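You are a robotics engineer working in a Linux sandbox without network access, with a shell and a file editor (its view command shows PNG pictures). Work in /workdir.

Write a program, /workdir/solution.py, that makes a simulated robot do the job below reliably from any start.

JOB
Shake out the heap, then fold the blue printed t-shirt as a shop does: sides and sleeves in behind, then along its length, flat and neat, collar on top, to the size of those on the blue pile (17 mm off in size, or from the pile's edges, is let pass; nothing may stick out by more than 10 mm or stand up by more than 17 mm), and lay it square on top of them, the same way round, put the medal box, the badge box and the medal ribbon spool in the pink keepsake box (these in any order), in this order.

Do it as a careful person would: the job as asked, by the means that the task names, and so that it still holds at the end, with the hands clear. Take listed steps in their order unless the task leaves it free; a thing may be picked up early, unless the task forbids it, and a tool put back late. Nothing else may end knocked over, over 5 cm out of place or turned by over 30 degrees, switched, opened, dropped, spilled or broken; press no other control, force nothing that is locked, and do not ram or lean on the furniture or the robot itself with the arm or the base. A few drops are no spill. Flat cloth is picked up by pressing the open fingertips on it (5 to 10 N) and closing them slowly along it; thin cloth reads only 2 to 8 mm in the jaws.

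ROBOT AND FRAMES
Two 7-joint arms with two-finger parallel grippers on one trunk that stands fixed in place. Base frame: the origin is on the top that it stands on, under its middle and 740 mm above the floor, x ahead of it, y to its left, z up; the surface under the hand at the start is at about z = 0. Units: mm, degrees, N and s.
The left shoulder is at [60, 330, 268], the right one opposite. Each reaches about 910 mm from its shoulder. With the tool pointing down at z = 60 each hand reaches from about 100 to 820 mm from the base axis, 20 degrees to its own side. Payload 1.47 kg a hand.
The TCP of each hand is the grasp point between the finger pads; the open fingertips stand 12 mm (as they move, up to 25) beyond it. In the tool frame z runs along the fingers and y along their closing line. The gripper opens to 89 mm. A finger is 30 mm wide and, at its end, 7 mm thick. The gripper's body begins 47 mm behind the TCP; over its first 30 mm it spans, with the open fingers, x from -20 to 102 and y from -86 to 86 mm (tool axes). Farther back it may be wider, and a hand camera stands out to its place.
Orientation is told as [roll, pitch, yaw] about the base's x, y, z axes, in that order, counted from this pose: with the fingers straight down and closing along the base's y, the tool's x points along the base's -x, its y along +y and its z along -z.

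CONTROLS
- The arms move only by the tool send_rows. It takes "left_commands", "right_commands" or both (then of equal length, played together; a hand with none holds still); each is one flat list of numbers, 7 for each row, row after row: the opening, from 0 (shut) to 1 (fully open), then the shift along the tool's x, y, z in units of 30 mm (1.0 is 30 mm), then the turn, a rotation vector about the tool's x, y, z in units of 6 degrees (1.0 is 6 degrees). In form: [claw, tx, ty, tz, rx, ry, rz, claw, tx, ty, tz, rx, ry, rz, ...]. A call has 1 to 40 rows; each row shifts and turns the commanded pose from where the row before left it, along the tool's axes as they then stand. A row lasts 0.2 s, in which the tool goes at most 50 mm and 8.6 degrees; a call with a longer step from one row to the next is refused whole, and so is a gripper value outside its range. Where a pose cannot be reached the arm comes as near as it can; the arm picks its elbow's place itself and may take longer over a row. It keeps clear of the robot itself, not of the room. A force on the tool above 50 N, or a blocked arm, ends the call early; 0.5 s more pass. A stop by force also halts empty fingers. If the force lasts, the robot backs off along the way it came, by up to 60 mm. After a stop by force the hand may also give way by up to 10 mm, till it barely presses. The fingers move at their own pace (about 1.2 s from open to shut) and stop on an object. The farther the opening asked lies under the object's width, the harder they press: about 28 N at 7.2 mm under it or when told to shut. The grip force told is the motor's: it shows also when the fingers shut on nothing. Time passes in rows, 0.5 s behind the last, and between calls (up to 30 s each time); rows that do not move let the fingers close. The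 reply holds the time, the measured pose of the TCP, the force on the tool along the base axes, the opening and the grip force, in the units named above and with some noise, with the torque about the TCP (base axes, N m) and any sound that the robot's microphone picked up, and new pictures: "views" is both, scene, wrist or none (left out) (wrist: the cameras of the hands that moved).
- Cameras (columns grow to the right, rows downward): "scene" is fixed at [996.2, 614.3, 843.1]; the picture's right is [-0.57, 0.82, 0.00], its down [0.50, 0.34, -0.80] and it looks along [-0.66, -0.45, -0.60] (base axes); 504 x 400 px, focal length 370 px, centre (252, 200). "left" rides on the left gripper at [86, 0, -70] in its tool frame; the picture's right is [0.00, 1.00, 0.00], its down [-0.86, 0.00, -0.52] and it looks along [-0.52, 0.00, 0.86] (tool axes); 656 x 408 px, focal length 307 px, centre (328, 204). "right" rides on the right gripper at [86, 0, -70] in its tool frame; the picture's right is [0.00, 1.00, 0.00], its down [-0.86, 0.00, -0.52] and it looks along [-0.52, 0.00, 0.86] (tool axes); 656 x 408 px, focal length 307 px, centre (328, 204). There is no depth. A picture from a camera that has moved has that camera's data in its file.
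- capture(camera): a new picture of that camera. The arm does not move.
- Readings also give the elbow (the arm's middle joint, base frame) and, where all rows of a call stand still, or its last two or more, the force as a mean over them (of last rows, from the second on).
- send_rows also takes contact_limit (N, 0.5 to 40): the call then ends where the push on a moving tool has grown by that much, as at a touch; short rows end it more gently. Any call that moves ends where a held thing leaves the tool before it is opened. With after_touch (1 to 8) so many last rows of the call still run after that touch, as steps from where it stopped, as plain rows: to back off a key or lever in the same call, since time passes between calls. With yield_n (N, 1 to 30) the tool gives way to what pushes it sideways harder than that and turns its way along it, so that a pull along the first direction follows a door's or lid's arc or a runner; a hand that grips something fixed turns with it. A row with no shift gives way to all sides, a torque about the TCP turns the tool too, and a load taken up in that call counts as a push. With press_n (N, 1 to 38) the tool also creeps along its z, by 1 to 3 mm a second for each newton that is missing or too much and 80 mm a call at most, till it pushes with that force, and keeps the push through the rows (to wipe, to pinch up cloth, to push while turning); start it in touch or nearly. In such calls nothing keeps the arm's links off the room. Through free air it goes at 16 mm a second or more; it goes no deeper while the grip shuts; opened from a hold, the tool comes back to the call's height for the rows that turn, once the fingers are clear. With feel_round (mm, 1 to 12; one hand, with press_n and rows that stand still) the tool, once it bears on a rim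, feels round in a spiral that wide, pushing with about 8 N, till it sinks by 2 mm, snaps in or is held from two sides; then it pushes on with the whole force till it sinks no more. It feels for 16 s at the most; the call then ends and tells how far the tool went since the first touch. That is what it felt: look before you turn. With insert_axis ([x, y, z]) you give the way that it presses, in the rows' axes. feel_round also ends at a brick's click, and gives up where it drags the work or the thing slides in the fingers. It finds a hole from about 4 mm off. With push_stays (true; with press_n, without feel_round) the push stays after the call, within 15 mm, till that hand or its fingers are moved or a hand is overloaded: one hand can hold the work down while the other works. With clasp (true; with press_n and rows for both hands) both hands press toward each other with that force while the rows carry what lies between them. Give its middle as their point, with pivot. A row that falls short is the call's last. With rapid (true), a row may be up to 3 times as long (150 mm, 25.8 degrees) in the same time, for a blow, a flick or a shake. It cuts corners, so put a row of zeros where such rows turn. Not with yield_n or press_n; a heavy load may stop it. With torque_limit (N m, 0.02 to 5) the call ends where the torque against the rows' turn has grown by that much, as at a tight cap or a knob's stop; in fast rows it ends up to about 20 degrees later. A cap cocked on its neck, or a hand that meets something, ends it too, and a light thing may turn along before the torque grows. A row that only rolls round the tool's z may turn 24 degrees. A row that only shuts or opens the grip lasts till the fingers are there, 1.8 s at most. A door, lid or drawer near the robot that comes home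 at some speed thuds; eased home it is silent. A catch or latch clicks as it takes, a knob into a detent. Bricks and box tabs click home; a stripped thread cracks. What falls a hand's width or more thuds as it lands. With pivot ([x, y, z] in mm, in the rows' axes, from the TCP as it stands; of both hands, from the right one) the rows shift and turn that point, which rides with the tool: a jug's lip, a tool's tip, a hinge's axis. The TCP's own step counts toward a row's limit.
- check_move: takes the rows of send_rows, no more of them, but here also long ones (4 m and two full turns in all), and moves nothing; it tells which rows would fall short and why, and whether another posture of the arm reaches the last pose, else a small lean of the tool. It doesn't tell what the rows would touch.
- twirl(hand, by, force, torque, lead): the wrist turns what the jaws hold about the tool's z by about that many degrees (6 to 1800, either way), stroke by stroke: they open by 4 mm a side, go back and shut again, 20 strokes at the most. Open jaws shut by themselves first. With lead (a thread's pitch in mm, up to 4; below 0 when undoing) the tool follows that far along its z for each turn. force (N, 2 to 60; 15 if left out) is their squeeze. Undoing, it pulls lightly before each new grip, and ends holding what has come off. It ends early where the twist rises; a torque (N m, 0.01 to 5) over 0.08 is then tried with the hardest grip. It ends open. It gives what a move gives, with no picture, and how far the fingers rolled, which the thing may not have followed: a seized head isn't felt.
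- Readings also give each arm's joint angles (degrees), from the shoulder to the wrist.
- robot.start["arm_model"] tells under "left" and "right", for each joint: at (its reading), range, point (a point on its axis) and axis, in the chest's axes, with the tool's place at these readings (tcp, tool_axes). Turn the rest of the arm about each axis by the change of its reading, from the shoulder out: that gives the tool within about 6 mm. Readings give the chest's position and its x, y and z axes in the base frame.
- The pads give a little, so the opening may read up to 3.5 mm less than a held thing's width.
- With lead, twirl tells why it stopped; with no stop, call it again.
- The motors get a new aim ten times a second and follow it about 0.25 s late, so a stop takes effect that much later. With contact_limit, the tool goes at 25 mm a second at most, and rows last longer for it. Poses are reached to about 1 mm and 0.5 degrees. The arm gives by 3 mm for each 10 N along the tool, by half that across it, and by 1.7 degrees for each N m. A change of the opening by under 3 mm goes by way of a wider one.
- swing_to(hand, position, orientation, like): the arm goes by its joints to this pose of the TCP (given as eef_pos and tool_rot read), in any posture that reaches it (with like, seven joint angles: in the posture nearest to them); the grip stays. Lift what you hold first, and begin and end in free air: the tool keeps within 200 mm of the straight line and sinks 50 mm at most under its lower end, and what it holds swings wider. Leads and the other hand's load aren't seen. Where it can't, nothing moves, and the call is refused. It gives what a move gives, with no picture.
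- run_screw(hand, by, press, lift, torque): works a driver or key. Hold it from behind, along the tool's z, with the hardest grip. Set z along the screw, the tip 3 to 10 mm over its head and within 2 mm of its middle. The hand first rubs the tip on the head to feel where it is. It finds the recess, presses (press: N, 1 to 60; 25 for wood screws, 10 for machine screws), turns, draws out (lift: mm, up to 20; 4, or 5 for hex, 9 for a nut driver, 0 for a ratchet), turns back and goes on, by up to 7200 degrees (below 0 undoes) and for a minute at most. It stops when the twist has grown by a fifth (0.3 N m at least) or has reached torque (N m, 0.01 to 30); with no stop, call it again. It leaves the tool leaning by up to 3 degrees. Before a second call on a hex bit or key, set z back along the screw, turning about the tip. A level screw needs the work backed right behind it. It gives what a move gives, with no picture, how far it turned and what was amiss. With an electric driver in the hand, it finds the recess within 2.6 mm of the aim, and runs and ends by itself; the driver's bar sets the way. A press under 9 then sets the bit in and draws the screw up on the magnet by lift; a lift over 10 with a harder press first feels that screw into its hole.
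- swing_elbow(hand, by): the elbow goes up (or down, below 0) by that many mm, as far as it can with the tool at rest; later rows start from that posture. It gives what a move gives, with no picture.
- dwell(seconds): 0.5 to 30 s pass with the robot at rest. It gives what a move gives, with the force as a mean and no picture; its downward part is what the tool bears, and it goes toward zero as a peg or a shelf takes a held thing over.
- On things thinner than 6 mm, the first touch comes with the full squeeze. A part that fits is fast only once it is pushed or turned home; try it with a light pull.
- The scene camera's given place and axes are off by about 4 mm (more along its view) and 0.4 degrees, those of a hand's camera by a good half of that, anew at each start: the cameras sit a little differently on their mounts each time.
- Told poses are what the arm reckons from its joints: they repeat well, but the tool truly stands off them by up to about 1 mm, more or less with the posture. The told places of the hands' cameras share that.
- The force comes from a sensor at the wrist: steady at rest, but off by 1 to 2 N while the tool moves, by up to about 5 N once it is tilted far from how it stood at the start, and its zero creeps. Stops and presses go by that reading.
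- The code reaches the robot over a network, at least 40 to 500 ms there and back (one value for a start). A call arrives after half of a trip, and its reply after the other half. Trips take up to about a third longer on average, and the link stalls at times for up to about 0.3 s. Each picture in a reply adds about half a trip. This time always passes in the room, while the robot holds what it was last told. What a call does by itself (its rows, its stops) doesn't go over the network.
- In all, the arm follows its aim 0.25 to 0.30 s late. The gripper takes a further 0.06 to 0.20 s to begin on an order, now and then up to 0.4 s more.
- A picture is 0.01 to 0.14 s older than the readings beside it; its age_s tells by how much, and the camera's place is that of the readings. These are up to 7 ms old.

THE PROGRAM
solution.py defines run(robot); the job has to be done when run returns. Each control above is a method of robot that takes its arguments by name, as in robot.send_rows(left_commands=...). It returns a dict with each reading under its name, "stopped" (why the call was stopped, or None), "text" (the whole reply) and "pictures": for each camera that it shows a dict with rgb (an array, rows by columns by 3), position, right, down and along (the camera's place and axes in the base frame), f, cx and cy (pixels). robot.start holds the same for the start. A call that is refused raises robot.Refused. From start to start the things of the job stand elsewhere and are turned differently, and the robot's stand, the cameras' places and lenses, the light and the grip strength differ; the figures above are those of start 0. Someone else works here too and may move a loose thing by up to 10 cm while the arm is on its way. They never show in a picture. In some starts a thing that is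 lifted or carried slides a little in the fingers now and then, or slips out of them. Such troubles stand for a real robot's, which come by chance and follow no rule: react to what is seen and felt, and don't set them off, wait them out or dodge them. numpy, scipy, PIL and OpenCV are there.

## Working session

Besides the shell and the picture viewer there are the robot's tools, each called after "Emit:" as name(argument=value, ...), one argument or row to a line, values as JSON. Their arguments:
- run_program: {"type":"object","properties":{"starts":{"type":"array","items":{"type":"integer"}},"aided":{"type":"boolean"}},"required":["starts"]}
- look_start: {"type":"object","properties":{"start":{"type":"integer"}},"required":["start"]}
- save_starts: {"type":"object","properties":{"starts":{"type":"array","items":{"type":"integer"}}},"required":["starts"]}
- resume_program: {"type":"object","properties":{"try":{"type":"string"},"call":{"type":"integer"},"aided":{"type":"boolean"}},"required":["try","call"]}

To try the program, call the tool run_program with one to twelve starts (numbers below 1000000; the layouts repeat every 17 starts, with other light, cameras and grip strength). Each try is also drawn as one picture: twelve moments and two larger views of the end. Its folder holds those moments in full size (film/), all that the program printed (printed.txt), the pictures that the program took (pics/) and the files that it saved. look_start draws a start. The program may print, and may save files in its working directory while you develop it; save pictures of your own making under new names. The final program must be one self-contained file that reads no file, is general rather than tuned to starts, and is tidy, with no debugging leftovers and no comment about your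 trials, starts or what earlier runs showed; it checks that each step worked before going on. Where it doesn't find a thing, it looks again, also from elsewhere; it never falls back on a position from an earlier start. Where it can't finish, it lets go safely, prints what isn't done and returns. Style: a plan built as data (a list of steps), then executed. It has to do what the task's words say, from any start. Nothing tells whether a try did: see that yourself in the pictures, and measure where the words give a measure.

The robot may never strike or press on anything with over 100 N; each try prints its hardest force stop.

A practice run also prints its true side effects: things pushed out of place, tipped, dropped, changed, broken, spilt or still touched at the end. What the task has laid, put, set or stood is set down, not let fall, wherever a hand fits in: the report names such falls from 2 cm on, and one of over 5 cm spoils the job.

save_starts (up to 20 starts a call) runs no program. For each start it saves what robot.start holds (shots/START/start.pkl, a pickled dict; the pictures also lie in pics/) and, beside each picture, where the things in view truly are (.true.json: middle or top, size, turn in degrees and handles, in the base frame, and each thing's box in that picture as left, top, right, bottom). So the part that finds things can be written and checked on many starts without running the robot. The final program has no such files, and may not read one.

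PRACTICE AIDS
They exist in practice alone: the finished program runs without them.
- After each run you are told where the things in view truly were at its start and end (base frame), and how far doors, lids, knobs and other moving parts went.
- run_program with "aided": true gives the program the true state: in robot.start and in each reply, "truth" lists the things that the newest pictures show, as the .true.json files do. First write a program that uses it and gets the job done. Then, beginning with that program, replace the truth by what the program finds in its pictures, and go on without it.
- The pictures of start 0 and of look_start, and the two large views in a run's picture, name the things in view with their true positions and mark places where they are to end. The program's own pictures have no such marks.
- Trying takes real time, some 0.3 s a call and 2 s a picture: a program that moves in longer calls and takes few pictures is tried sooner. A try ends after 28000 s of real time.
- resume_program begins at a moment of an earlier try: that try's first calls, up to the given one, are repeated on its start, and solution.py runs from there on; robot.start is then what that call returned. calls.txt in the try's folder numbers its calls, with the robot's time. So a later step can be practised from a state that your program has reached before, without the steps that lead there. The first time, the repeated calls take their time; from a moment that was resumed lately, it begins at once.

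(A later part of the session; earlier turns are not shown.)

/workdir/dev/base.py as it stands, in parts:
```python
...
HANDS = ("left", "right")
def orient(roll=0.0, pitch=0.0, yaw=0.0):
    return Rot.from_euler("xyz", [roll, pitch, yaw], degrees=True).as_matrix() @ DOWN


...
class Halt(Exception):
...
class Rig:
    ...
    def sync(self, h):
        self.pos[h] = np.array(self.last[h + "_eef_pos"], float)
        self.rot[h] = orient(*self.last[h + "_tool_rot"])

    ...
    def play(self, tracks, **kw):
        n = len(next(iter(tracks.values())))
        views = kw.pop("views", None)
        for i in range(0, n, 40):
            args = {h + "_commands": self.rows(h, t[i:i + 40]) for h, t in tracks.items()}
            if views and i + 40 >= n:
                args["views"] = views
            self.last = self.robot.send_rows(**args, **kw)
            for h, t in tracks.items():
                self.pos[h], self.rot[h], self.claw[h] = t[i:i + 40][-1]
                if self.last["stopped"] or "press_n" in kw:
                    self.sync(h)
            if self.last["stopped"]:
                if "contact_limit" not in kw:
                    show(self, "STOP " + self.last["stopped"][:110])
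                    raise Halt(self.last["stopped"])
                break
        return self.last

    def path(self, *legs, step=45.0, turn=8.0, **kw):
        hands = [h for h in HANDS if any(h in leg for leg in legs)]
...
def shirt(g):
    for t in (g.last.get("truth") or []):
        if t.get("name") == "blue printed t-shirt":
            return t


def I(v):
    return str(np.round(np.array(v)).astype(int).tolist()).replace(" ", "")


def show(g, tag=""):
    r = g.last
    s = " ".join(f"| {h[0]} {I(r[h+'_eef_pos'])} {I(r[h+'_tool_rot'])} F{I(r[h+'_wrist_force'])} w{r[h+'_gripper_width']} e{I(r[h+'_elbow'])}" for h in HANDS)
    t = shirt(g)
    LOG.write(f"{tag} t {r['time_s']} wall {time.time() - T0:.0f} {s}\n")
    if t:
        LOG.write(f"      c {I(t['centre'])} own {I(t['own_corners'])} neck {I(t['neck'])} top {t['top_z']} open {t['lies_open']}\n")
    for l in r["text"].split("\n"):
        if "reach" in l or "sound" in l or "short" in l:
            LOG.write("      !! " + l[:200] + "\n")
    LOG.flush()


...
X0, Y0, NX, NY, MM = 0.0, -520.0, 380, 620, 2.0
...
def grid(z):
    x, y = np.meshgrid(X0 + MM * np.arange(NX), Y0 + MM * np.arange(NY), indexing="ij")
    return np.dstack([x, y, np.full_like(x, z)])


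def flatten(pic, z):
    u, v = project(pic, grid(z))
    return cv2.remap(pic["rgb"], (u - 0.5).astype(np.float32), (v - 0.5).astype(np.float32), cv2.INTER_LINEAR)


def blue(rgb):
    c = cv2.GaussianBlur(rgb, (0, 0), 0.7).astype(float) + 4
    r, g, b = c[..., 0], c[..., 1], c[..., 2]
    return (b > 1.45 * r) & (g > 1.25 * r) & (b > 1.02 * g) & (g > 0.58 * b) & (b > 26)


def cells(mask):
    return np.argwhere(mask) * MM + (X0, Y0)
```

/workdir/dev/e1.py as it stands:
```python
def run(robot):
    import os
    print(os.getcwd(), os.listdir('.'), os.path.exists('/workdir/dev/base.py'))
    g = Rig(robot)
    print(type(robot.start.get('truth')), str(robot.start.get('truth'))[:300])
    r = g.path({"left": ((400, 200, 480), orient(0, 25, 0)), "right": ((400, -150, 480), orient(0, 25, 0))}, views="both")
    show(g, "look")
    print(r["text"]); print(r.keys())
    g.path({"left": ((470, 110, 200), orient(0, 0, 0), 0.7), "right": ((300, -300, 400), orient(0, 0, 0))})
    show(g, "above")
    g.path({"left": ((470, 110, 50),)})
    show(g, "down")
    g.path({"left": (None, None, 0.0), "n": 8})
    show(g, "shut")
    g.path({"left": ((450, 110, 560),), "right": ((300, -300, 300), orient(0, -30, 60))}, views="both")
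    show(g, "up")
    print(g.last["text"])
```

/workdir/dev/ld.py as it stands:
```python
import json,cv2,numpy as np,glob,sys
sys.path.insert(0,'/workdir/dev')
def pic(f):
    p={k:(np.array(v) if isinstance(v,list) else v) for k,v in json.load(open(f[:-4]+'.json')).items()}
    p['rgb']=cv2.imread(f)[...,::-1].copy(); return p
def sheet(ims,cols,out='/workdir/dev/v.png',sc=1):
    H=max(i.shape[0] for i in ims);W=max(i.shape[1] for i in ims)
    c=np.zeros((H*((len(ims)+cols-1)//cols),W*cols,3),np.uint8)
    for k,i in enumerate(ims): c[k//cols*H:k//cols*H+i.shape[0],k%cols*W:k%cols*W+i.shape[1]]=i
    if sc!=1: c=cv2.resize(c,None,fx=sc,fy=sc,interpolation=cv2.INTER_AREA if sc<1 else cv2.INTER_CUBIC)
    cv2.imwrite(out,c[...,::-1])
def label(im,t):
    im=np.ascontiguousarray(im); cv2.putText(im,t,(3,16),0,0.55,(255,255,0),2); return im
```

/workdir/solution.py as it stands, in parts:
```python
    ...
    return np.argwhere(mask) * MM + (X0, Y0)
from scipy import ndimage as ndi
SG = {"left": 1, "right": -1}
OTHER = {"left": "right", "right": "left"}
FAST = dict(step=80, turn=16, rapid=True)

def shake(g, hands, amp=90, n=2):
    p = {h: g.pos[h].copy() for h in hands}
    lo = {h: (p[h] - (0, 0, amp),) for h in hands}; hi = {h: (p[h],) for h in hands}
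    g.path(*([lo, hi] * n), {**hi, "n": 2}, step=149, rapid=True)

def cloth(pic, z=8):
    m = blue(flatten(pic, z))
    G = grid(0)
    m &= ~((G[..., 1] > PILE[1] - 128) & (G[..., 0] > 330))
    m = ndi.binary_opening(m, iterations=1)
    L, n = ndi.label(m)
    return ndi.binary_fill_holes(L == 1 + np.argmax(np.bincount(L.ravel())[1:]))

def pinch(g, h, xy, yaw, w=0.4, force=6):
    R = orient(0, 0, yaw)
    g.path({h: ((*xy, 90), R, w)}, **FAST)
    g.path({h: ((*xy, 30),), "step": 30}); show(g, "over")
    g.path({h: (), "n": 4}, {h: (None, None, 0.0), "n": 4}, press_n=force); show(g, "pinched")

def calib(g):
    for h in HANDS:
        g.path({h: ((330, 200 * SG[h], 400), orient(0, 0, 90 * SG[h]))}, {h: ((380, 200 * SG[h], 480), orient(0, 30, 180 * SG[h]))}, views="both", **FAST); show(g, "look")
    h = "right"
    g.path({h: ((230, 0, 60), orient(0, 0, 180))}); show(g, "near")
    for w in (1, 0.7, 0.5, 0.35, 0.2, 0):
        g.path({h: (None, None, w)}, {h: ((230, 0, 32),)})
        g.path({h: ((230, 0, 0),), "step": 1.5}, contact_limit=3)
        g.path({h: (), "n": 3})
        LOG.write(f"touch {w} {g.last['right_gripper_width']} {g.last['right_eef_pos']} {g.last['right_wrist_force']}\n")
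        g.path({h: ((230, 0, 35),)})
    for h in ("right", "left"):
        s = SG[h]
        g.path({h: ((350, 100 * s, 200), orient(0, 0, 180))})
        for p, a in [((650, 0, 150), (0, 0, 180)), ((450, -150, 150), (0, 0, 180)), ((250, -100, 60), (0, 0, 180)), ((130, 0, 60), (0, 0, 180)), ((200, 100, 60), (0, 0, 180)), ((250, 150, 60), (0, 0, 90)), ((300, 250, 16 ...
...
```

Emit:
run_program(
  starts=[0,3,5,14,8,13],
  aided=true,
)

```text
start 0: the program crashed; ended at 77 s after 31 calls; force stops 1, the hardest at 73 N; side effects: leavers tee is still touched; picture: runs/006_start0/film.png
truly, at the start (base frame, mm): blue printed t-shirt middle [487.0, 106.0, 37.0], its own corners (two of the hem, then the upper outer ends) [[480.0, 64.0, 1.0], [461.0, 114.0, 2.0], [485.0, 208.0, 1.0], [546.0, 67.0, 1.0]], the middle of its top edge [469.0, 148.0, 41.0], 19% lying open; medal box middle [356.0, -198.0, 19.0], turned 70.0 degrees; keepsake box top [609.0, -263.0, 4.0], turned -13.0 degrees; badge box middle [380.0, -130.0, 20.0], turned 70.0 degrees; medal ribbon spool middle [441.0, -190.0, 21.0], turned 70.0 degrees; folded blue t-shirt middle [496.0, 473.0, 39.0], turned 98.0 degrees; keepsake board middle [400.0, -175.0, 4.0], turned 70.0 degrees; folded blue t-shirt middle [494.0, 470.0, 18.0], turned 96.0 degrees; shirt board middle [493.0, 470.0, 4.0], turned 97.0 degrees; pink keepsake box middle [609.0, -263.0, 23.0], turned -13.0 degrees; shirt tub middle [192.0, 557.0, 45.0], turned 90.0 degrees
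truly, at the end (base frame, mm): blue printed t-shirt middle [598.0, -18.0, 47.0], its own corners (two of the hem, then the upper outer ends) [[686.0, 48.0, 10.0], [572.0, -43.0, 193.0], [659.0, -5.0, 4.0], [579.0, -83.0, 1.0]], the middle of its top edge [595.0, 39.0, 2.0], 18% lying open; medal box middle [356.0, -198.0, 19.0], turned 70.0 degrees; keepsake box top [609.0, -263.0, 4.0], turned -13.0 degrees; badge box middle [380.0, -130.0, 20.0], turned 70.0 degrees; medal ribbon spool middle [441.0, -190.0, 21.0], turned 70.0 degrees; folded blue t-shirt middle [494.0, 470.0, 18.0], turned 96.0 degrees; shirt board middle [493.0, 470.0, 4.0], turned 97.0 degrees; folded blue t-shirt middle [496.0, 473.0, 39.0], turned 98.0 degrees; keepsake board middle [400.0, -175.0, 4.0], turned 70.0 degrees; pink keepsake box middle [609.0, -263.0, 23.0], turned -13.0 degrees; shirt tub middle [192.0, 557.0, 45.0], turned 90.0 degrees
Traceback (most recent call last):
  File "solution.py", line 221, in run
    g.path({q: ((500, Y[q], 300), orient(0, 0, 180)) for q in HANDS}, {q: ((460, Y[q], 220),) for q in HANDS}, {q: ((230, Y[q] - (yc - 20), 40),) for q in HANDS}); show(g, "laid")
    ~~~~~~^^^^^^^^^^^^^^^^^^^^^^^^^^^^^^^^^^^^^^^^^^^^^^^^^^^^^^^^^^^^^^^^^^^^^^^^^^^^^^^^^^^^^^^^^^^^^^^^^^^^^^^^^^^^^^^^^^^^^^^^^^^^^^^^^^^^^^^^^^^^^^^^^^^^^^^^
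  File "solution.py", line 80, in path
    return self.play(tracks, **kw)
           ~~~~~~~~~^^^^^^^^^^^^^^
  File "solution.py", line 58, in play
    raise Halt(self.last["stopped"])
<run_path>.Halt: stopped in row 11 (left hand): the force on the tool passed its limit at 73 N (the readings are from after the stop); the commanded pose is now the measured one

start 3: the program ran to its end; ended at 79 s after 22 calls; force stops 0; side effects: none; picture: runs/006_start3/film.png
truly, at the start (base frame, mm): blue printed t-shirt middle [487.0, 106.0, 37.0], its own corners (two of the hem, then the upper outer ends) [[480.0, 64.0, 1.0], [461.0, 114.0, 2.0], [485.0, 208.0, 1.0], [546.0, 67.0, 1.0]], the middle of its top edge [469.0, 148.0, 41.0], 19% lying open; medal box middle [490.0, -191.0, 19.0], turned 61.0 degrees; keepsake box top [538.0, -368.0, 4.0], turned 91.0 degrees; badge box middle [525.0, -128.0, 20.0], turned 61.0 degrees; medal ribbon spool middle [576.0, -197.0, 21.0], turned 61.0 degrees; keepsake board middle [537.0, -176.0, 4.0], turned 61.0 degrees; pink keepsake box middle [538.0, -368.0, 23.0], turned 91.0 degrees; folded blue t-shirt middle [512.0, 456.0, 39.0], turned 88.0 degrees; folded blue t-shirt middle [509.0, 453.0, 18.0], turned 87.0 degrees
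truly, at the end (base frame, mm): blue printed t-shirt middle [257.0, 34.0, 11.0], its own corners (two of the hem, then the upper outer ends) [[246.0, -213.0, 10.0], [386.0, -70.0, 2.0], [272.0, 212.0, 32.0], [296.0, 66.0, 16.0]], the middle of its top edge [245.0, 207.0, 1.0], 43% lying open; medal box middle [490.0, -191.0, 19.0], turned 61.0 degrees; keepsake box top [538.0, -368.0, 4.0], turned 91.0 degrees; badge box middle [525.0, -128.0, 20.0], turned 61.0 degrees; medal ribbon spool middle [576.0, -197.0, 21.0], turned 61.0 degrees

start 5: the program crashed; ended at 61 s after 31 calls; force stops 1, the hardest at 50 N; side effects: leavers tee is still touched; picture: runs/006_start5/film.png
truly, at the start (base frame, mm): blue printed t-shirt middle [453.0, 123.0, 37.0], its own corners (two of the hem, then the upper outer ends) [[460.0, 166.0, 1.0], [479.0, 116.0, 2.0], [455.0, 21.0, 1.0], [394.0, 162.0, 1.0]], the middle of its top edge [471.0, 81.0, 39.0], 19% lying open; medal box middle [480.0, -211.0, 19.0], turned -178.0 degrees; keepsake box top [522.0, -357.0, 4.0], turned 108.0 degrees; badge box middle [408.0, -213.0, 20.0], turned -178.0 degrees; medal ribbon spool middle [441.0, -134.0, 21.0], turned -178.0 degrees; keepsake board middle [443.0, -178.0, 4.0], turned -178.0 degrees; folded blue t-shirt middle [522.0, 477.0, 39.0], turned 93.0 degrees; folded blue t-shirt middle [519.0, 474.0, 18.0], turned 92.0 degrees; pink keepsake box middle [522.0, -357.0, 23.0], turned 108.0 degrees; shirt board middle [519.0, 475.0, 4.0], turned 93.0 degrees
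truly, at the end (base frame, mm): blue printed t-shirt middle [297.0, 132.0, 24.0], its own corners (two of the hem, then the upper outer ends) [[214.0, 73.0, 38.0], [204.0, 85.0, 47.0], [245.0, 99.0, 9.0], [338.0, 110.0, 1.0]], the middle of its top edge [304.0, 163.0, 23.0], 18% lying open; medal box middle [480.0, -211.0, 19.0], turned -178.0 degrees; keepsake box top [522.0, -357.0, 4.0], turned 108.0 degrees; badge box middle [408.0, -213.0, 20.0], turned -178.0 degrees; medal ribbon spool middle [441.0, -134.0, 21.0], turned -178.0 degrees; folded blue t-shirt middle [522.0, 477.0, 39.0], turned 93.0 degrees; folded blue t-shirt middle [519.0, 474.0, 18.0], turned 92.0 degrees; shirt board middle [519.0, 475.0, 4.0], turned 93.0 degrees; keepsake board middle [443.0, -178.0, 4.0], turned -178.0 degrees; shirt tub middle [206.0, 544.0, 45.0], turned 81.0 degrees; starry model base middle [380.0, 15.0, -351.0], turned 90.0 degrees; stick rack middle [400.0, 270.0, -357.0], turned 90.0 degrees
Traceback (most recent call last):
  File "solution.py", line 221, in run
    g.path({q: ((500, Y[q], 300), orient(0, 0, 180)) for q in HANDS}, {q: ((460, Y[q], 220),) for q in HANDS}, {q: ((230, Y[q] - (yc - 20), 40),) for q in HANDS}); show(g, "laid")
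    ~~~~~~^^^^^^^^^^^^^^^^^^^^^^^^^^^^^^^^^^^^^^^^^^^^^^^^^^^^^^^^^^^^^^^^^^^^^^^^^^^^^^^^^^^^^^^^^^^^^^^^^^^^^^^^^^^^^^^^^^^^^^^^^^^^^^^^^^^^^^^^^^^^^^^^^^^^^^^^
  File "solution.py", line 80, in path
    return self.play(tracks, **kw)
           ~~~~~~~~~^^^^^^^^^^^^^^
  File "solution.py", line 58, in play
    raise Halt(self.last["stopped"])
<run_path>.Halt: stopped in row 6 (right hand): the force on the tool passed its limit at 50 N (the readings are from after the stop); the commanded pose is now the measured one

start 14: the program ran to its end; ended at 74 s after 22 calls; force stops 0; side effects: none; picture: runs/006_start14/film.png
truly, at the start (base frame, mm): blue printed t-shirt middle [453.0, 123.0, 37.0], its own corners (two of the hem, then the upper outer ends) [[460.0, 166.0, 1.0], [479.0, 116.0, 2.0], [455.0, 21.0, 1.0], [394.0, 162.0, 1.0]], the middle of its top edge [471.0, 81.0, 39.0], 19% lying open; medal box middle [444.0, -233.0, 19.0], turned 148.0 degrees; keepsake box top [571.0, -384.0, 4.0], turned 77.0 degrees; badge box middle [383.0, -195.0, 20.0], turned 148.0 degrees; medal ribbon spool middle [454.0, -148.0, 21.0], turned 148.0 degrees; keepsake board middle [431.0, -185.0, 4.0], turned 148.0 degrees; folded blue t-shirt middle [526.0, 483.0, 39.0], turned 80.0 degrees; folded blue t-shirt middle [523.0, 480.0, 18.0], turned 78.0 degrees; shirt board middle [522.0, 481.0, 4.0], turned 79.0 degrees
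truly, at the end (base frame, mm): blue printed t-shirt middle [234.0, 45.0, 11.0], its own corners (two of the hem, then the upper outer ends) [[268.0, -133.0, 4.0], [279.0, -108.0, 4.0], [249.0, 206.0, 27.0], [242.0, 195.0, 33.0]], the middle of its top edge [350.0, 153.0, 2.0], 35% lying open; medal box middle [444.0, -233.0, 19.0], turned 148.0 degrees; keepsake box top [571.0, -384.0, 4.0], turned 77.0 degrees; badge box middle [383.0, -195.0, 20.0], turned 148.0 degrees; medal ribbon spool middle [454.0, -148.0, 21.0], turned 148.0 degrees

start 8: the program crashed; ended at 67 s after 31 calls; force stops 1, the hardest at 68 N; side effects: leavers tee is still touched; picture: runs/006_start8/film.png
truly, at the start (base frame, mm): blue printed t-shirt middle [475.0, 102.0, 33.0], its own corners (two of the hem, then the upper outer ends) [[555.0, 110.0, 2.0], [482.0, 93.0, 1.0], [429.0, 202.0, 1.0], [531.0, 32.0, 1.0]], the middle of its top edge [383.0, 126.0, 2.0], 20% lying open; medal box middle [499.0, -158.0, 19.0], turned -168.0 degrees; keepsake box top [548.0, -352.0, 4.0], turned 101.0 degrees; badge box middle [429.0, -173.0, 20.0], turned -168.0 degrees; medal ribbon spool middle [448.0, -89.0, 21.0], turned -168.0 degrees; keepsake board middle [457.0, -132.0, 4.0], turned -168.0 degrees; pink keepsake box middle [548.0, -352.0, 23.0], turned 101.0 degrees; folded blue t-shirt middle [485.0, 494.0, 39.0], turned 98.0 degrees; folded blue t-shirt middle [483.0, 490.0, 18.0], turned 97.0 degrees; shirt board middle [482.0, 491.0, 4.0], turned 97.0 degrees
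truly, at the end (base frame, mm): blue printed t-shirt middle [570.0, -18.0, 58.0], its own corners (two of the hem, then the upper outer ends) [[586.0, 18.0, 17.0], [549.0, 49.0, 2.0], [635.0, -32.0, 1.0], [593.0, -27.0, 226.0]], the middle of its top edge [560.0, 58.0, 46.0], 15% lying open; medal box middle [499.0, -158.0, 19.0], turned -168.0 degrees; keepsake box top [548.0, -352.0, 4.0], turned 101.0 degrees; badge box middle [429.0, -173.0, 20.0], turned -168.0 degrees; medal ribbon spool middle [448.0, -89.0, 21.0], turned -168.0 degrees; folded blue t-shirt middle [483.0, 490.0, 18.0], turned 97.0 degrees; shirt board middle [482.0, 491.0, 4.0], turned 97.0 degrees; folded blue t-shirt middle [485.0, 494.0, 39.0], turned 98.0 degrees; keepsake board middle [457.0, -132.0, 4.0], turned -168.0 degrees; name plate middle [485.0, 270.0, -345.0], turned 90.0 degrees; shirt tub middle [156.0, 559.0, 45.0], turned 83.0 degrees; pink keepsake box middle [548.0, -352.0, 23.0], turned 101.0 degrees; stick rack middle [400.0, 270.0, -357.0], turned 90.0 degrees; planet ring middle [483.0, 515.0, -351.0], turned 90.0 degrees; planet board middle [370.0, 515.0, -356.0], turned 90.0 degrees
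Traceback (most recent call last):
  File "solution.py", line 221, in run
    g.path({q: ((500, Y[q], 300), orient(0, 0, 180)) for q in HANDS}, {q: ((460, Y[q], 220),) for q in HANDS}, {q: ((230, Y[q] - (yc - 20), 40),) for q in HANDS}); show(g, "laid")
    ~~~~~~^^^^^^^^^^^^^^^^^^^^^^^^^^^^^^^^^^^^^^^^^^^^^^^^^^^^^^^^^^^^^^^^^^^^^^^^^^^^^^^^^^^^^^^^^^^^^^^^^^^^^^^^^^^^^^^^^^^^^^^^^^^^^^^^^^^^^^^^^^^^^^^^^^^^^^^^
  File "solution.py", line 80, in path
    return self.play(tracks, **kw)
           ~~~~~~~~~^^^^^^^^^^^^^^
  File "solution.py", line 58, in play
    raise Halt(self.last["stopped"])
<run_path>.Halt: stopped in row 11 (left hand): the force on the tool passed its limit at 68 N (the readings are from after the stop); the commanded pose is now the measured one

start 13: the program crashed; ended at 62 s after 31 calls; force stops 1, the hardest at 50 N; side effects: leavers tee is still touched; picture: runs/006_start13/film.png
truly, at the start (base frame, mm): blue printed t-shirt middle [475.0, 102.0, 33.0], its own corners (two of the hem, then the upper outer ends) [[555.0, 110.0, 2.0], [482.0, 93.0, 1.0], [429.0, 202.0, 1.0], [531.0, 32.0, 1.0]], the middle of its top edge [383.0, 126.0, 2.0], 20% lying open; medal box middle [417.0, -193.0, 19.0], turned 65.0 degrees; keepsake box top [521.0, -379.0, 4.0], turned 67.0 degrees; badge box middle [447.0, -128.0, 20.0], turned 65.0 degrees; medal ribbon spool middle [503.0, -194.0, 21.0], turned 65.0 degrees; keepsake board middle [463.0, -175.0, 4.0], turned 65.0 degrees; folded blue t-shirt middle [516.0, 442.0, 39.0], turned 81.0 degrees; folded blue t-shirt middle [513.0, 440.0, 18.0], turned 79.0 degrees; shirt board middle [512.0, 441.0, 4.0], turned 80.0 degrees; pink keepsake box middle [521.0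, -379.0, 23.0], turned 67.0 degrees
truly, at the end (base frame, mm): blue printed t-shirt middle [573.0, -14.0, 55.0], its own corners (two of the hem, then the upper outer ends) [[581.0, 63.0, 2.0], [561.0, -38.0, 2.0], [584.0, 7.0, 1.0], [554.0, -28.0, 203.0]], the middle of its top edge [611.0, 56.0, 39.0], 14% lying open; medal box middle [417.0, -193.0, 19.0], turned 65.0 degrees; keepsake box top [521.0, -379.0, 4.0], turned 67.0 degrees; badge box middle [447.0, -128.0, 20.0], turned 65.0 degrees; medal ribbon spool middle [503.0, -194.0, 21.0], turned 65.0 degrees; folded blue t-shirt middle [513.0, 440.0, 18.0], turned 79.0 degrees; shirt board middle [512.0, 441.0, 4.0], turned 80.0 degrees; folded blue t-shirt middle [516.0, 442.0, 39.0], turned 81.0 degrees; keepsake board middle [463.0, -175.0, 4.0], turned 65.0 degrees; shirt tub middle [144.0, 530.0, 45.0], turned 81.0 degrees; pink keepsake box middle [521.0, -379.0, 23.0], turned 67.0 degrees
Traceback (most recent call last):
  File "solution.py", line 221, in run
    g.path({q: ((500, Y[q], 300), orient(0, 0, 180)) for q in HANDS}, {q: ((460, Y[q], 220),) for q in HANDS}, {q: ((230, Y[q] - (yc - 20), 40),) for q in HANDS}); show(g, "laid")
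    ~~~~~~^^^^^^^^^^^^^^^^^^^^^^^^^^^^^^^^^^^^^^^^^^^^^^^^^^^^^^^^^^^^^^^^^^^^^^^^^^^^^^^^^^^^^^^^^^^^^^^^^^^^^^^^^^^^^^^^^^^^^^^^^^^^^^^^^^^^^^^^^^^^^^^^^^^^^^^^
  File "solution.py", line 80, in path
    return self.play(tracks, **kw)
           ~~~~~~~~~^^^^^^^^^^^^^^
  File "solution.py", line 58, in play
    raise Halt(self.last["stopped"])
<run_path>.Halt: stopped in row 11 (left hand): the force on the tool passed its limit at 50 N (the readings are from after the stop); the commanded pose is now the measured one
```

```bash
cd /workdir; sed -E 's/ e\[[^]]*\]//g' runs/006_start0/log.txt | cut -c1-170;  for d in runs/006*; do echo $d $(grep -E '^(grab|pinched|taut|STOP)' $d/log.txt | grep -oE ' w[0-9.]+' | tr -d '\n') $(tail -4 $d/log.txt | grep -oE 'wall [0-9]+'); done
```

```text
Wed Dec 23 12:23:46 2026
look t 3.1 wall 6 | l [420,250,480] [0,30,-180] F[0,1,0] w88.8 | r [420,-90,480] [0,30,180] F[-2,1,-1] w88.8
      c [487,106,37] own [[480,64,1],[461,114,2],[485,208,1],[546,67,1]] neck [469,148,41] top 117.0 open 0.19
grab t 13.5 wall 92 | l [487,107,85] [0,0,-180] F[0,0,1] w3.5 | r [420,-199,450] [0,20,-180] F[-1,1,0] w88.8
      c [486,108,30] own [[480,64,1],[462,114,2],[485,210,1],[546,67,1]] neck [465,151,30] top 94.0 open 0.2
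shaken t 18.7 wall 133 | l [521,125,619] [0,40,150] F[1,1,0] w3.2 | r [450,-166,451] [0,25,-180] F[-1,1,-1] w88.8
      c [545,105,445] own [[552,51,272],[571,103,251],[515,146,366],[605,90,418]] neck [541,146,548] top 621.0 open 0.11
laid t 23.4 wall 169 | l [330,165,99] [0,0,160] F[0,0,0] w3.2 | r [499,-75,380] [0,25,-180] F[-2,1,-1] w88.8
      c [470,116,27] own [[605,52,9],[612,125,4],[513,119,5],[536,126,47]] neck [363,162,22] top 89.0 open 0.23
tip [640. 122.] u [-0.95680573 -0.29072803]
over t 27.3 wall 209 | l [330,165,99] [0,0,160] F[0,0,0] w3.2 | r [619,116,31] [0,0,-163] F[0,0,2] w35.2
      c [471,116,26] own [[605,48,8],[610,124,1],[513,120,5],[538,128,44]] neck [363,161,22] top 89.0 open 0.24
pinched t 35.6 wall 310 | l [330,165,99] [0,0,160] F[0,0,0] w3.2 | r [620,116,30] [0,0,-163] F[0,-1,6] w8.3
      c [472,117,26] own [[605,52,8],[617,120,1],[513,120,5],[538,129,44]] neck [363,162,22] top 89.0 open 0.23
let go t 39.4 wall 359 | l [379,375,400] [0,0,160] F[0,0,0] w52.8 | r [620,116,30] [0,0,-163] F[0,-1,6] w8.3
      c [471,113,20] own [[606,52,8],[617,120,1],[514,120,5],[534,127,47]] neck [356,159,14] top 68.0 open 0.24
shaken t 47.0 wall 451 | l [450,415,450] [0,25,180] F[0,1,0] w52.8 | r [524,122,596] [0,38,-150] F[-2,1,-1] w3.5
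      c [532,123,329] own [[598,174,304],[544,136,567],[530,117,273],[536,27,116]] neck [456,216,190] top 593.0 open 0.13
laid t 48.3 wall 461 | l [450,415,450] [0,25,180] F[0,1,0] w52.8 | r [533,121,577] [-1,36,-152] F[-2,1,-1] w3.5
      c [542,119,309] own [[607,166,283],[552,135,548],[538,113,253],[548,21,98]] neck [465,214,170] top 573.0 open 0.13
      !! right hand out of reach, approached as far as the arm can: row 1 (row 1: the arm is stretched; short by 20.0 mm and 3.0 degrees)
tip [ 736. -132.] u [-0.8350223  0.5502161]
over t 53.4 wall 497 | l [584,162,228] [-2,11,161] F[0,0,0] w36.0 | r [533,121,577] [-1,36,-152] F[-2,1,-1] w3.5
      c [542,106,310] own [[631,143,287],[552,135,548],[567,82,259],[519,38,96]] neck [523,140,155] top 573.0 open 0.13
pinched t 56.7 wall 519 | l [587,162,211] [-2,11,161] F[0,0,0] w0.0 | r [533,121,577] [-1,36,-152] F[-2,1,-1] w3.5
      c [542,104,310] own [[631,142,287],[552,135,548],[566,84,258],[526,30,97]] neck [518,138,154] top 573.0 open 0.13
both up t 57.9 wall 529 | l [587,162,281] [-2,11,161] F[0,0,0] w0.0 | r [533,121,577] [-1,36,-152] F[-2,1,-1] w3.5
      c [543,110,310] own [[636,136,288],[552,134,548],[566,85,259],[506,48,95]] neck [530,151,155] top 573.0 open 0.13
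      !! left hand out of reach, approached as far as the arm can: row 2 (row 2: the arm would meet the other arm; short by 10.0 mm and 0.0 degrees)
taut t 71.3 wall 679 | l [633,298,286] [-2,11,161] F[0,0,0] w0.0 | r [602,-6,575] [-1,36,-152] F[-2,1,-1] w3.2
      c [604,-2,305] own [[666,50,279],[622,8,544],[627,-24,250],[583,-67,89]] neck [591,41,153] top 570.0 open 0.12
shaken t 73.7 wall 702 | l [633,298,286] [-2,11,161] F[0,0,0] w0.0 | r [601,-6,576] [-1,36,-152] F[-2,1,-1] w3.2
      c [610,-6,306] own [[654,57,280],[622,9,545],[637,-17,250],[594,-83,93]] neck [604,26,151] top 571.0 open 0.12
STOP stopped in row 11 (left hand): the force on the tool passed its limit at 73 N (the readings are from after the t 76.5 wall 730 | l [467,344,26] [-3,-9,162] F[-1,0,1]
      c [598,-16,48] own [[687,49,10],[571,-42,195],[660,-5,4],[579,-83,1]] neck [595,40,2] top 219.0 open 0.18
runs/006_start0 w3.5 w88.8 w3.2 w8.3 w0.0 w3.5 w0.0 w3.2 w0.0 w3.2 wall 702 wall 730
runs/006_start13 w2.7 w88.8 w2.3 w3.1 w0.0 w3.1 w0.0 w3.1 w0.0 w3.1 wall 571 wall 593
runs/006_start14 w4.4 w88.8 w4.0 w7.6 w7.2 w4.4 w4.8 w4.4 wall 640 wall 644
runs/006_start3 w3.6 w88.9 w3.2 w8.6 w4.3 w4.3 w4.3 w4.7 wall 649 wall 653
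runs/006_start5 w4.2 w88.9 w3.4 w4.6 w35.3 w4.6 w0.0 w4.2 w0.0 w4.2 wall 506 wall 526
runs/006_start8 w4.3 w88.9 w2.7 w3.5 w0.0 w3.5 w0.0 w3.5 w0.0 w3.5 wall 485 wall 507
```

```bash
cd /workdir
cat runs/006_start3/calls.txt | tr '\n' ';' | sed 's/ s send_rows//g'; echo; grep -E '^(taut|laid|end|dwell|tip)' -A1 runs/006_start3/log.txt runs/006_start14/log.txt -h| sed -E 's/ e\[[^]]*\]//g' | cut -c1-150 | grep -v '^--' | grep -v '^over' | sed -n '7,14p;21,28p'; python3 - <<'E'
import sys; sys.path.insert(0,'dev')
from ld import *; from base import *
ims=[]
for s in (3,14):
  fs=sorted(glob.glob(f'runs/006_start{s}/pics/*_scene.png'))[1:]
  for f,h in zip(fs,('right','left','right')):
    p=pic(f.replace('scene',h)); ims.append(label(flatten(p,8)[:360,130:450].copy(),f'{s} {f[-13:-10]}'))
  ims.append(label(flatten(pic(f.replace('scene','left')),8)[:360,130:450].copy(),'l'))
sheet(ims,4,sc=1.1)
E
```

```text
1 3.2;2 5.9;3 13.3;4 15.7;5 17.6;6 21.3;7 23.4;8 24.6;9 32.5;10 36.3;11 39.0;12 43.8;13 47.4;14 50.2;15 51.5;16 59.1;17 62.5;18 63.4;19 65.3;20 68.9;21 74.8;22 78.8 s dwell;
taut t 63.4 wall 558 | l [520,301,498] [0,25,180] F[0,-10,-1] w4.3 | r [524,-55,482] [1,24,-177] F[-1,9,0] w4.7
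      c [523,143,419] own [[545,-80,442],[567,-30,389],[571,310,487],[563,263,472]] neck [467,282,319] top 502.0 open 0.23
laid t 68.9 wall 616 | l [234,198,41] [1,0,-180] F[1,-11,1] w4.3 | r [235,-180,34] [0,0,-178] F[0,12,3] w4.3
      c [254,44,10] own [[242,-210,10],[386,-70,2],[264,216,31],[246,162,37]] neck [246,212,1] top 44.0 open 0.42
end t 74.8 wall 649 | l [419,230,476] [0,30,180] F[0,0,0] w88.9 | r [427,-117,464] [2,29,-178] F[0,-2,0] w88.9
      c [257,34,11] own [[246,-213,10],[386,-70,2],[272,212,32],[296,66,16]] neck [245,207,1] top 46.0 open 0.43
dwell t 74.8 wall 653 | l [419,230,476] [0,30,180] F[0,0,0] w88.9 | r [427,-117,464] [2,29,-178] F[0,-2,0] w88.9
      c [257,34,11] own [[246,-213,10],[386,-70,2],[272,212,32],[296,66,16]] neck [245,207,1] top 46.0 open 0.43
taut t 58.3 wall 541 | l [519,305,496] [0,25,-180] F[0,-5,-1] w4.8 | r [511,-49,465] [1,22,179] F[-1,6,0] w4.4
      c [507,152,405] own [[556,-24,362],[543,-2,346],[548,306,486],[538,305,486]] neck [486,260,259] top 487.0 open 0.17
laid t 63.7 wall 600 | l [230,201,39] [0,0,-180] F[0,-4,2] w4.4 | r [203,-150,31] [0,-2,178] F[5,5,18] w4.4
      c [234,45,10] own [[265,-136,5],[276,-110,4],[252,202,18],[243,201,22]] neck [351,153,2] top 30.0 open 0.34
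end t 69.7 wall 640 | l [420,232,476] [0,30,-180] F[0,0,0] w88.8 | r [410,-103,450] [1,27,179] F[-1,0,-1] w88.8
      c [234,45,11] own [[268,-133,4],[279,-108,4],[249,206,27],[242,195,33]] neck [350,153,2] top 37.0 open 0.35
dwell t 69.7 wall 644 | l [420,232,476] [0,30,-180] F[0,0,0] w88.8 | r [410,-103,450] [1,27,179] F[-1,0,-1] w88.8
      c [234,45,11] own [[268,-133,4],[279,-108,4],[249,206,27],[242,195,33]] neck [350,153,2] top 37.0 open 0.35
```

View /workdir/dev/v.png

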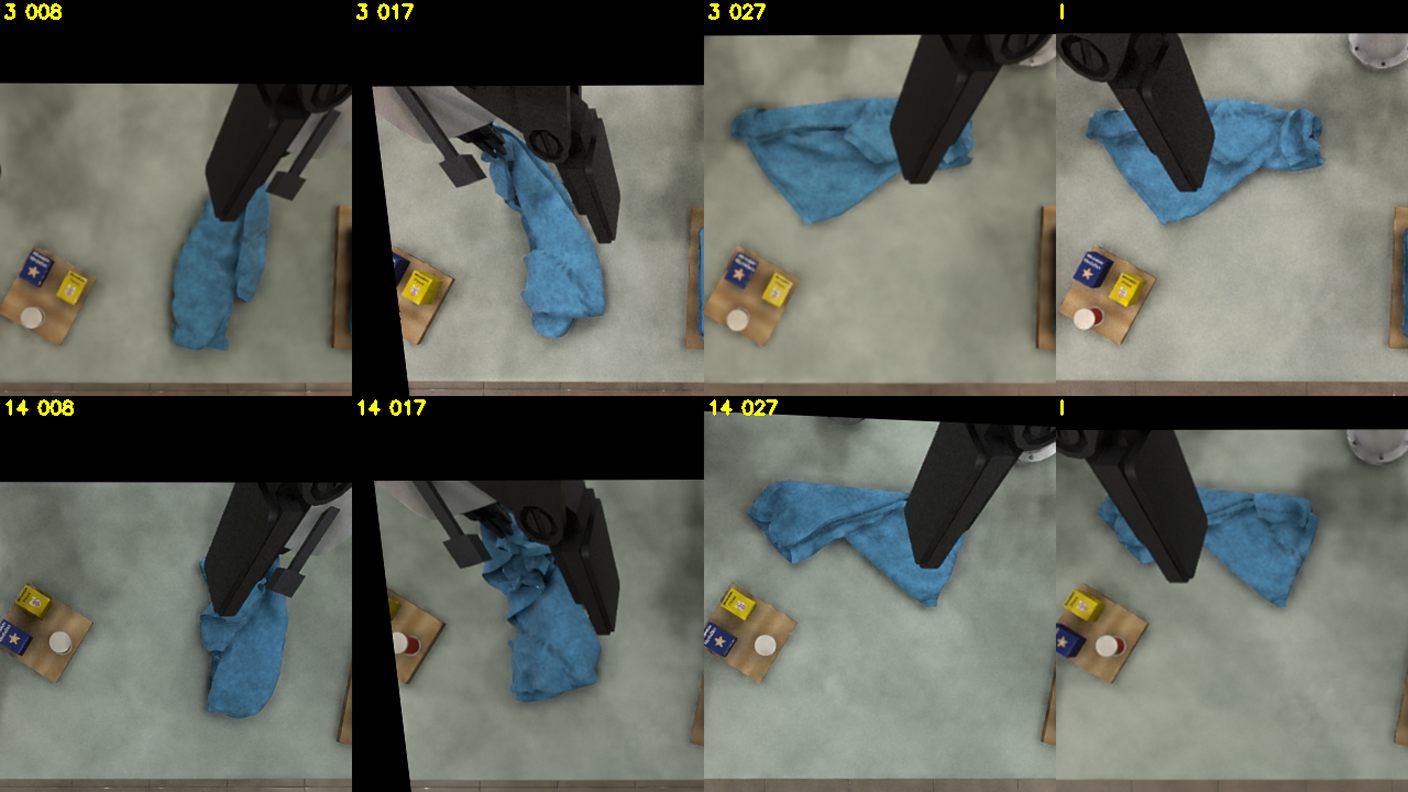

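```bash
cd /workdir
python3 - <<'E'
s=open('dev/base.py').read()
a=s.index("            for h, t in tracks.items():\n                self.pos[h], self.rot[h]")
b=s.index("        return self.last\n\n    def path")
s=s[:a]+'''            short = "out of reach" in self.last["text"]
            for h, t in tracks.items():
                self.pos[h], self.rot[h], self.claw[h] = t[i:i + 40][-1]
                off = np.linalg.norm(self.pos[h] - self.last[h + "_eef_pos"])
                if self.last["stopped"] or short or "press_n" in kw or off > 25:
                    self.sync(h)
            if short:
                show(self, "SHORT")
                raise Halt("short")
            if self.last["stopped"]:
                if "contact_limit" not in kw:
                    show(self, "STOP " + self.last["stopped"][:110])
                    raise Halt(self.last["stopped"])
                break
'''+s[b:]
s=s.replace(''' e{I(r[h+'_elbow'])}"''',''' e{int(r[h+'_elbow'][0])}"''')
s+='''

from scipy import ndimage as ndi
SG = {"left": 1, "right": -1}
OTHER = {"left": "right", "right": "left"}
FAST = dict(step=80, turn=16, rapid=True)


def unit(v):
    v = np.asarray(v, float)
    return v / (np.linalg.norm(v) + 1e-9)


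def wrist_gap(h, p, R):
    d = np.asarray(p, float) - 247 * R[:, 2] - (60, 330 * SG[h], 268)
    along = d @ R[:, 2]
    return np.hypot(along, np.linalg.norm(d - along * R[:, 2]) - 76)


def pose(h, p, yaw=180.0):
    """Tool pose with the fingertips at p, leaning no more than the arm's reach asks for."""
    p = np.asarray(p, float)
    out = unit([p[0] - 60, p[1] - 330 * SG[h], 0])
    for lean in sorted(range(-40, 86), key=abs):
        R = Rot.from_rotvec(np.radians(lean) * np.cross(out, (0, 0, 1))).as_matrix() @ orient(0, 0, yaw)
        if 255 <= wrist_gap(h, p - 25 * R[:, 2], R) <= 600:
            break
    return p - 25 * R[:, 2], R


def tip(g, h):
    return g.pos[h] + 25 * g.rot[h][:, 2]


def yaw_for(direction):
    """Yaw at which the jaws close along this direction."""
    return np.degrees(np.arctan2(direction[1], direction[0])) % 180 + 90
'''
open('dev/base.py','w').write(s)
E
cat > dev/e4.py <<'E'

def shake(g, hands, amp=80, n=2):
    p = {h: g.pos[h].copy() for h in hands}
    lo = {h: (p[h] - (0, 0, amp),) for h in hands}; hi = {h: (p[h],) for h in hands}
    g.path(*([lo, hi] * n), hi, step=149, rapid=True)

def cloth(pics, z=6):
    m = np.zeros((NX, NY), bool)
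    for pic in pics:
        m |= blue(flatten(pic, z))
    G = grid(0)
    m &= ~((G[..., 1] > PILE[1] - 135) & (G[..., 0] > PILE[0] - 150))
    m = ndi.binary_opening(m, iterations=1)
    L, n = ndi.label(m)
    return ndi.binary_fill_holes(L == 1 + np.argmax(np.bincount(L.ravel())[1:]))

def inward(P, c, r=45):
    near = P[np.linalg.norm(P - c, axis=1) < r]
    return unit(near.mean(0) - c) if len(near) else unit(P.mean(0) - c)

def pinch(g, spots, w=0.4, lift=60, keep={}):
    """spots: hand -> (xy, yaw)"""
    at = lambda z, c=None: {h: (*pose(h, (*xy, z), yaw), c) for h, (xy, yaw) in spots.items()}
    g.path({**at(130, w), **keep}, at(60), **FAST)
    if START % 2:
        g.path(at(1.5), step=30)
    else:
        g.path(at(4), step=30)
    show(g, "pressed")
    g.path({h: (None, None, 0.0) for h in spots}, {h: (g.pos[h] + (0, 0, lift),) for h in spots}, step=30); show(g, "pinched")

def look(g):
    g.path({h: ((400, 150 * SG[h] + 50, 470), orient(0, 24, 180), 1.0) for h in HANDS}, views="wrist", **FAST); show(g, "look")
    return cells(cloth(g.last["pictures"].values()))

def spread_lay(g, d0, yaws, yc=70):
    def both(x, z, d, y=yc):
        return {q: pose(q, (x, y + d / 2 * SG[q], z), yaws[q]) for q in HANDS}
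    g.path(both(470, 450, d0)); show(g, "both up")
    g.path({q: (g.pos[q] + (0, 130 * SG[q], 0),) for q in HANDS}, contact_limit=3, step=5); show(g, "taut " + str(g.last["stopped"])[:60])
    d = np.linalg.norm(tip(g, "left") - tip(g, "right"))
    LOG.write(f"dist {d:.0f}\n")
    g.path(both(470, 450, d - 8))
    shake(g, HANDS); show(g, "shaken")
    g.path(both(560, 420, d - 4), both(480, 260, d - 4), both(320, 50, d - 4), both(220, 10, d - 4)); show(g, "laid")
    g.path({q: (None, None, 0.45) for q in HANDS}, {q: (g.pos[q] + (0, 0, 90),) for q in HANDS}); show(g, "free")

def main(g):
    global PILE
    r = g.path({h: ((380, 160 * SG[h] + 80, 400), orient(0, 0, 90 * SG[h])) for h in HANDS}, {h: ((420, 170 * SG[h] + 80, 480), orient(0, 30, 180)) for h in HANDS}, views="wrist", **FAST); show(g, "look")
    PILE = (lambda P: P[P[:, 1] > 270].mean(0))(cells(blue(flatten(r["pictures"]["left"], 50))))
    m = cloth([r["pictures"]["left"]]) & cloth([r["pictures"]["right"]])
    P = cells(m)
    share = ndi.uniform_filter(m.astype(float), 45)
    rim = m & ~ndi.binary_erosion(m)
    c = cells(rim)[np.argmin(share[rim])]
    u = inward(P, c)
    LOG.write(f"lobe {c} {u}\n")
    h = "left" if c[1] > 60 else "right"
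    yaw = {h: yaw_for((-u[1], u[0]))}
    pinch(g, {h: (c + 20 * u, yaw[h])}, keep={OTHER[h]: pose(OTHER[h], (420, 100 - 330 * SG[h], 450))})
    yc = 120
    for k in range(3):
        o = OTHER[h]; s = SG[h]
        g.path({h: pose(h, (*tip(g, h)[:2], 300), yaw[h])}, {h: pose(h, (520, yc, 580)), o: pose(o, (420, yc - 330 * s, 450))}, **FAST)
        shake(g, [h]); show(g, "shaken")
        g.path({h: pose(h, (580, yc, 540))}, {h: pose(h, (420, yc, 330))}, {h: pose(h, (220, yc + 10 * s, 70)), o: ((480, yc - 170 * s, 400), orient(0, 25, 180), 1.0)}, views="wrist", step=60, turn=12, rapid=True); show(g, "laid")
        yaw[h] = 180
        P = cells(cloth([g.last["pictures"][o]]))
        d = np.linalg.norm(P - tip(g, h)[:2], axis=1) - 1000 * (P[:, 0] < 300)
        c = P[np.argmax(d)]
        u = inward(P, c)
        LOG.write(f"tail {c} u {u.round(2)} len {d.max():.0f}\n")
        yaw[o] = yaw_for((-u[1], u[0]))
        done = k == 2 or d.max() > 415 or (k == 1 and d.max() > 390)
        if not done:
            g.path({h: pose(h, (*tip(g, h)[:2], 20))}, {h: (None, None, 0.45)}, {h: pose(h, (260, yc + 60 * s, 150))}, {h: pose(h, (420, yc + 280 * s, 400))}, **FAST)
        pinch(g, {o: (c + 20 * u, yaw[o])})
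        h = o
        if done:
            break
    g.path({q: pose(q, (*tip(g, q)[:2] + (0, 70 * SG[q]), 200), yaw[q]) for q in HANDS})
    spread_lay(g, 340, {"left": 180, "right": 180})
    for k in range(2):
        P = look(g)
        own = np.array(shirt(g)["own_corners"])[:, :2]
        pair = own[:2] if START % 4 < 2 else own[2:]
        pair = pair[np.argsort(-pair[:, 1])]
        e = unit(pair[0] - pair[1])
        spots = {q: (c + 22 * inward(P, c), yaw_for((-e[1], e[0]))) for q, c in zip(HANDS, pair)}
        if np.linalg.norm(pair[0] - pair[1]) < 190:
            LOG.write("pair too close\n"); return
        pinch(g, spots)
        spread_lay(g, 200 if START % 4 < 2 else 280, {q: 180 + 90 * np.sign(spots[q][1] - 180) for q in HANDS})
    look(g)

def run(robot):
    g = Rig(robot)
    try:
        main(g)
    except Exception:
        import traceback
        LOG.write(traceback.format_exc()); LOG.flush(); print("FAILED")
E
cat dev/base.py dev/e4.py > solution.py; for s in 0 14 13; do python3 dev/mock.py $s runs/005_start$s/pics/001; grep -E 'lobe|Error|close' /tmp/runs/mock_start$s/log.txt; done
```

```text
ok, robot time 62.4
lobe [448. 202.] [ 0.76278291 -0.64665465]
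pair too close
ok, robot time 62.4
lobe [498.  22.] [-0.78806011  0.6155983 ]
ok, robot time 63.2
lobe [544.  20.] [-0.30538062  0.95223037]
pair too close
```

```bash
cd /workdir; python3 - <<'E'
s=open('dev/base.py').read()
s=s.replace('''    for lean in sorted(range(-40, 86), key=abs):
        R = Rot.from_rotvec(np.radians(lean) * np.cross(out, (0, 0, 1))).as_matrix() @ orient(0, 0, yaw)
        if 255 <= wrist_gap(h, p - 25 * R[:, 2], R) <= 600:
            break
''','''    best = None
    for lean in sorted(range(-40, 86), key=abs):
        S = Rot.from_rotvec(np.radians(lean) * np.cross(out, (0, 0, 1))).as_matrix() @ orient(0, 0, yaw)
        gap = wrist_gap(h, p - 25 * S[:, 2], S)
        miss = max(0, 235 - gap, gap - 600)
        if best is None or miss < best:
            best, R = miss, S
        if miss == 0:
            break
''')
open('dev/base.py','w').write(s)
s=open('dev/e4.py').read()
s=s.replace("yaw_for((-e[1], e[0]))) for q, c in zip(HANDS, pair)}","yaw_for((-e[1], e[0]) if START >= 8 else e)) for q, c in zip(HANDS, pair)}")
s=s.replace("spread_lay(g, 200 if START % 4 < 2 else 280, {q: 180 + 90 * np.sign(spots[q][1] - 180) for q in HANDS})",
"""rot = np.degrees(np.arctan2(-e[0], e[1]))
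        spread_lay(g, 225 if START % 4 < 2 else 280, {q: spots[q][1] - rot for q in HANDS})""")
s=s.replace("both(220, 10, d - 4)","both(220, 12, d - 4)").replace("yaws, yc=70","yaws, yc=50")
open('dev/e4.py','w').write(s)
E
cat dev/base.py dev/e4.py > solution.py; for s in 14; do python3 dev/mock.py $s runs/005_start$s/pics/001; grep -E 'Error|close|laid' /tmp/runs/mock_start$s/log.txt; done
```

```text
ok, robot time 62.4
laid t 13.8 wall 0 | l [480,290,400] [0,25,180] F[0,0,0] w88.8 e81 | r [220,110,95] [0,0,180] F[0,0,0] w2.7 e45
laid t 26.8 wall 0 | l [222,127,95] [-7,-6,-180] F[0,0,0] w2.7 e81 | r [480,-50,400] [0,25,180] F[0,0,0] w88.8 e45
laid t 39.8 wall 0 | l [480,290,400] [0,25,180] F[0,0,0] w88.8 e81 | r [220,110,95] [0,0,180] F[0,0,0] w2.7 e45
laid t 59.4 wall 0 | l [233,349,33] [4,-31,179] F[0,0,0] w2.7 e81 | r [230,-243,34] [13,-24,177] F[0,0,0] w2.7 e45
```

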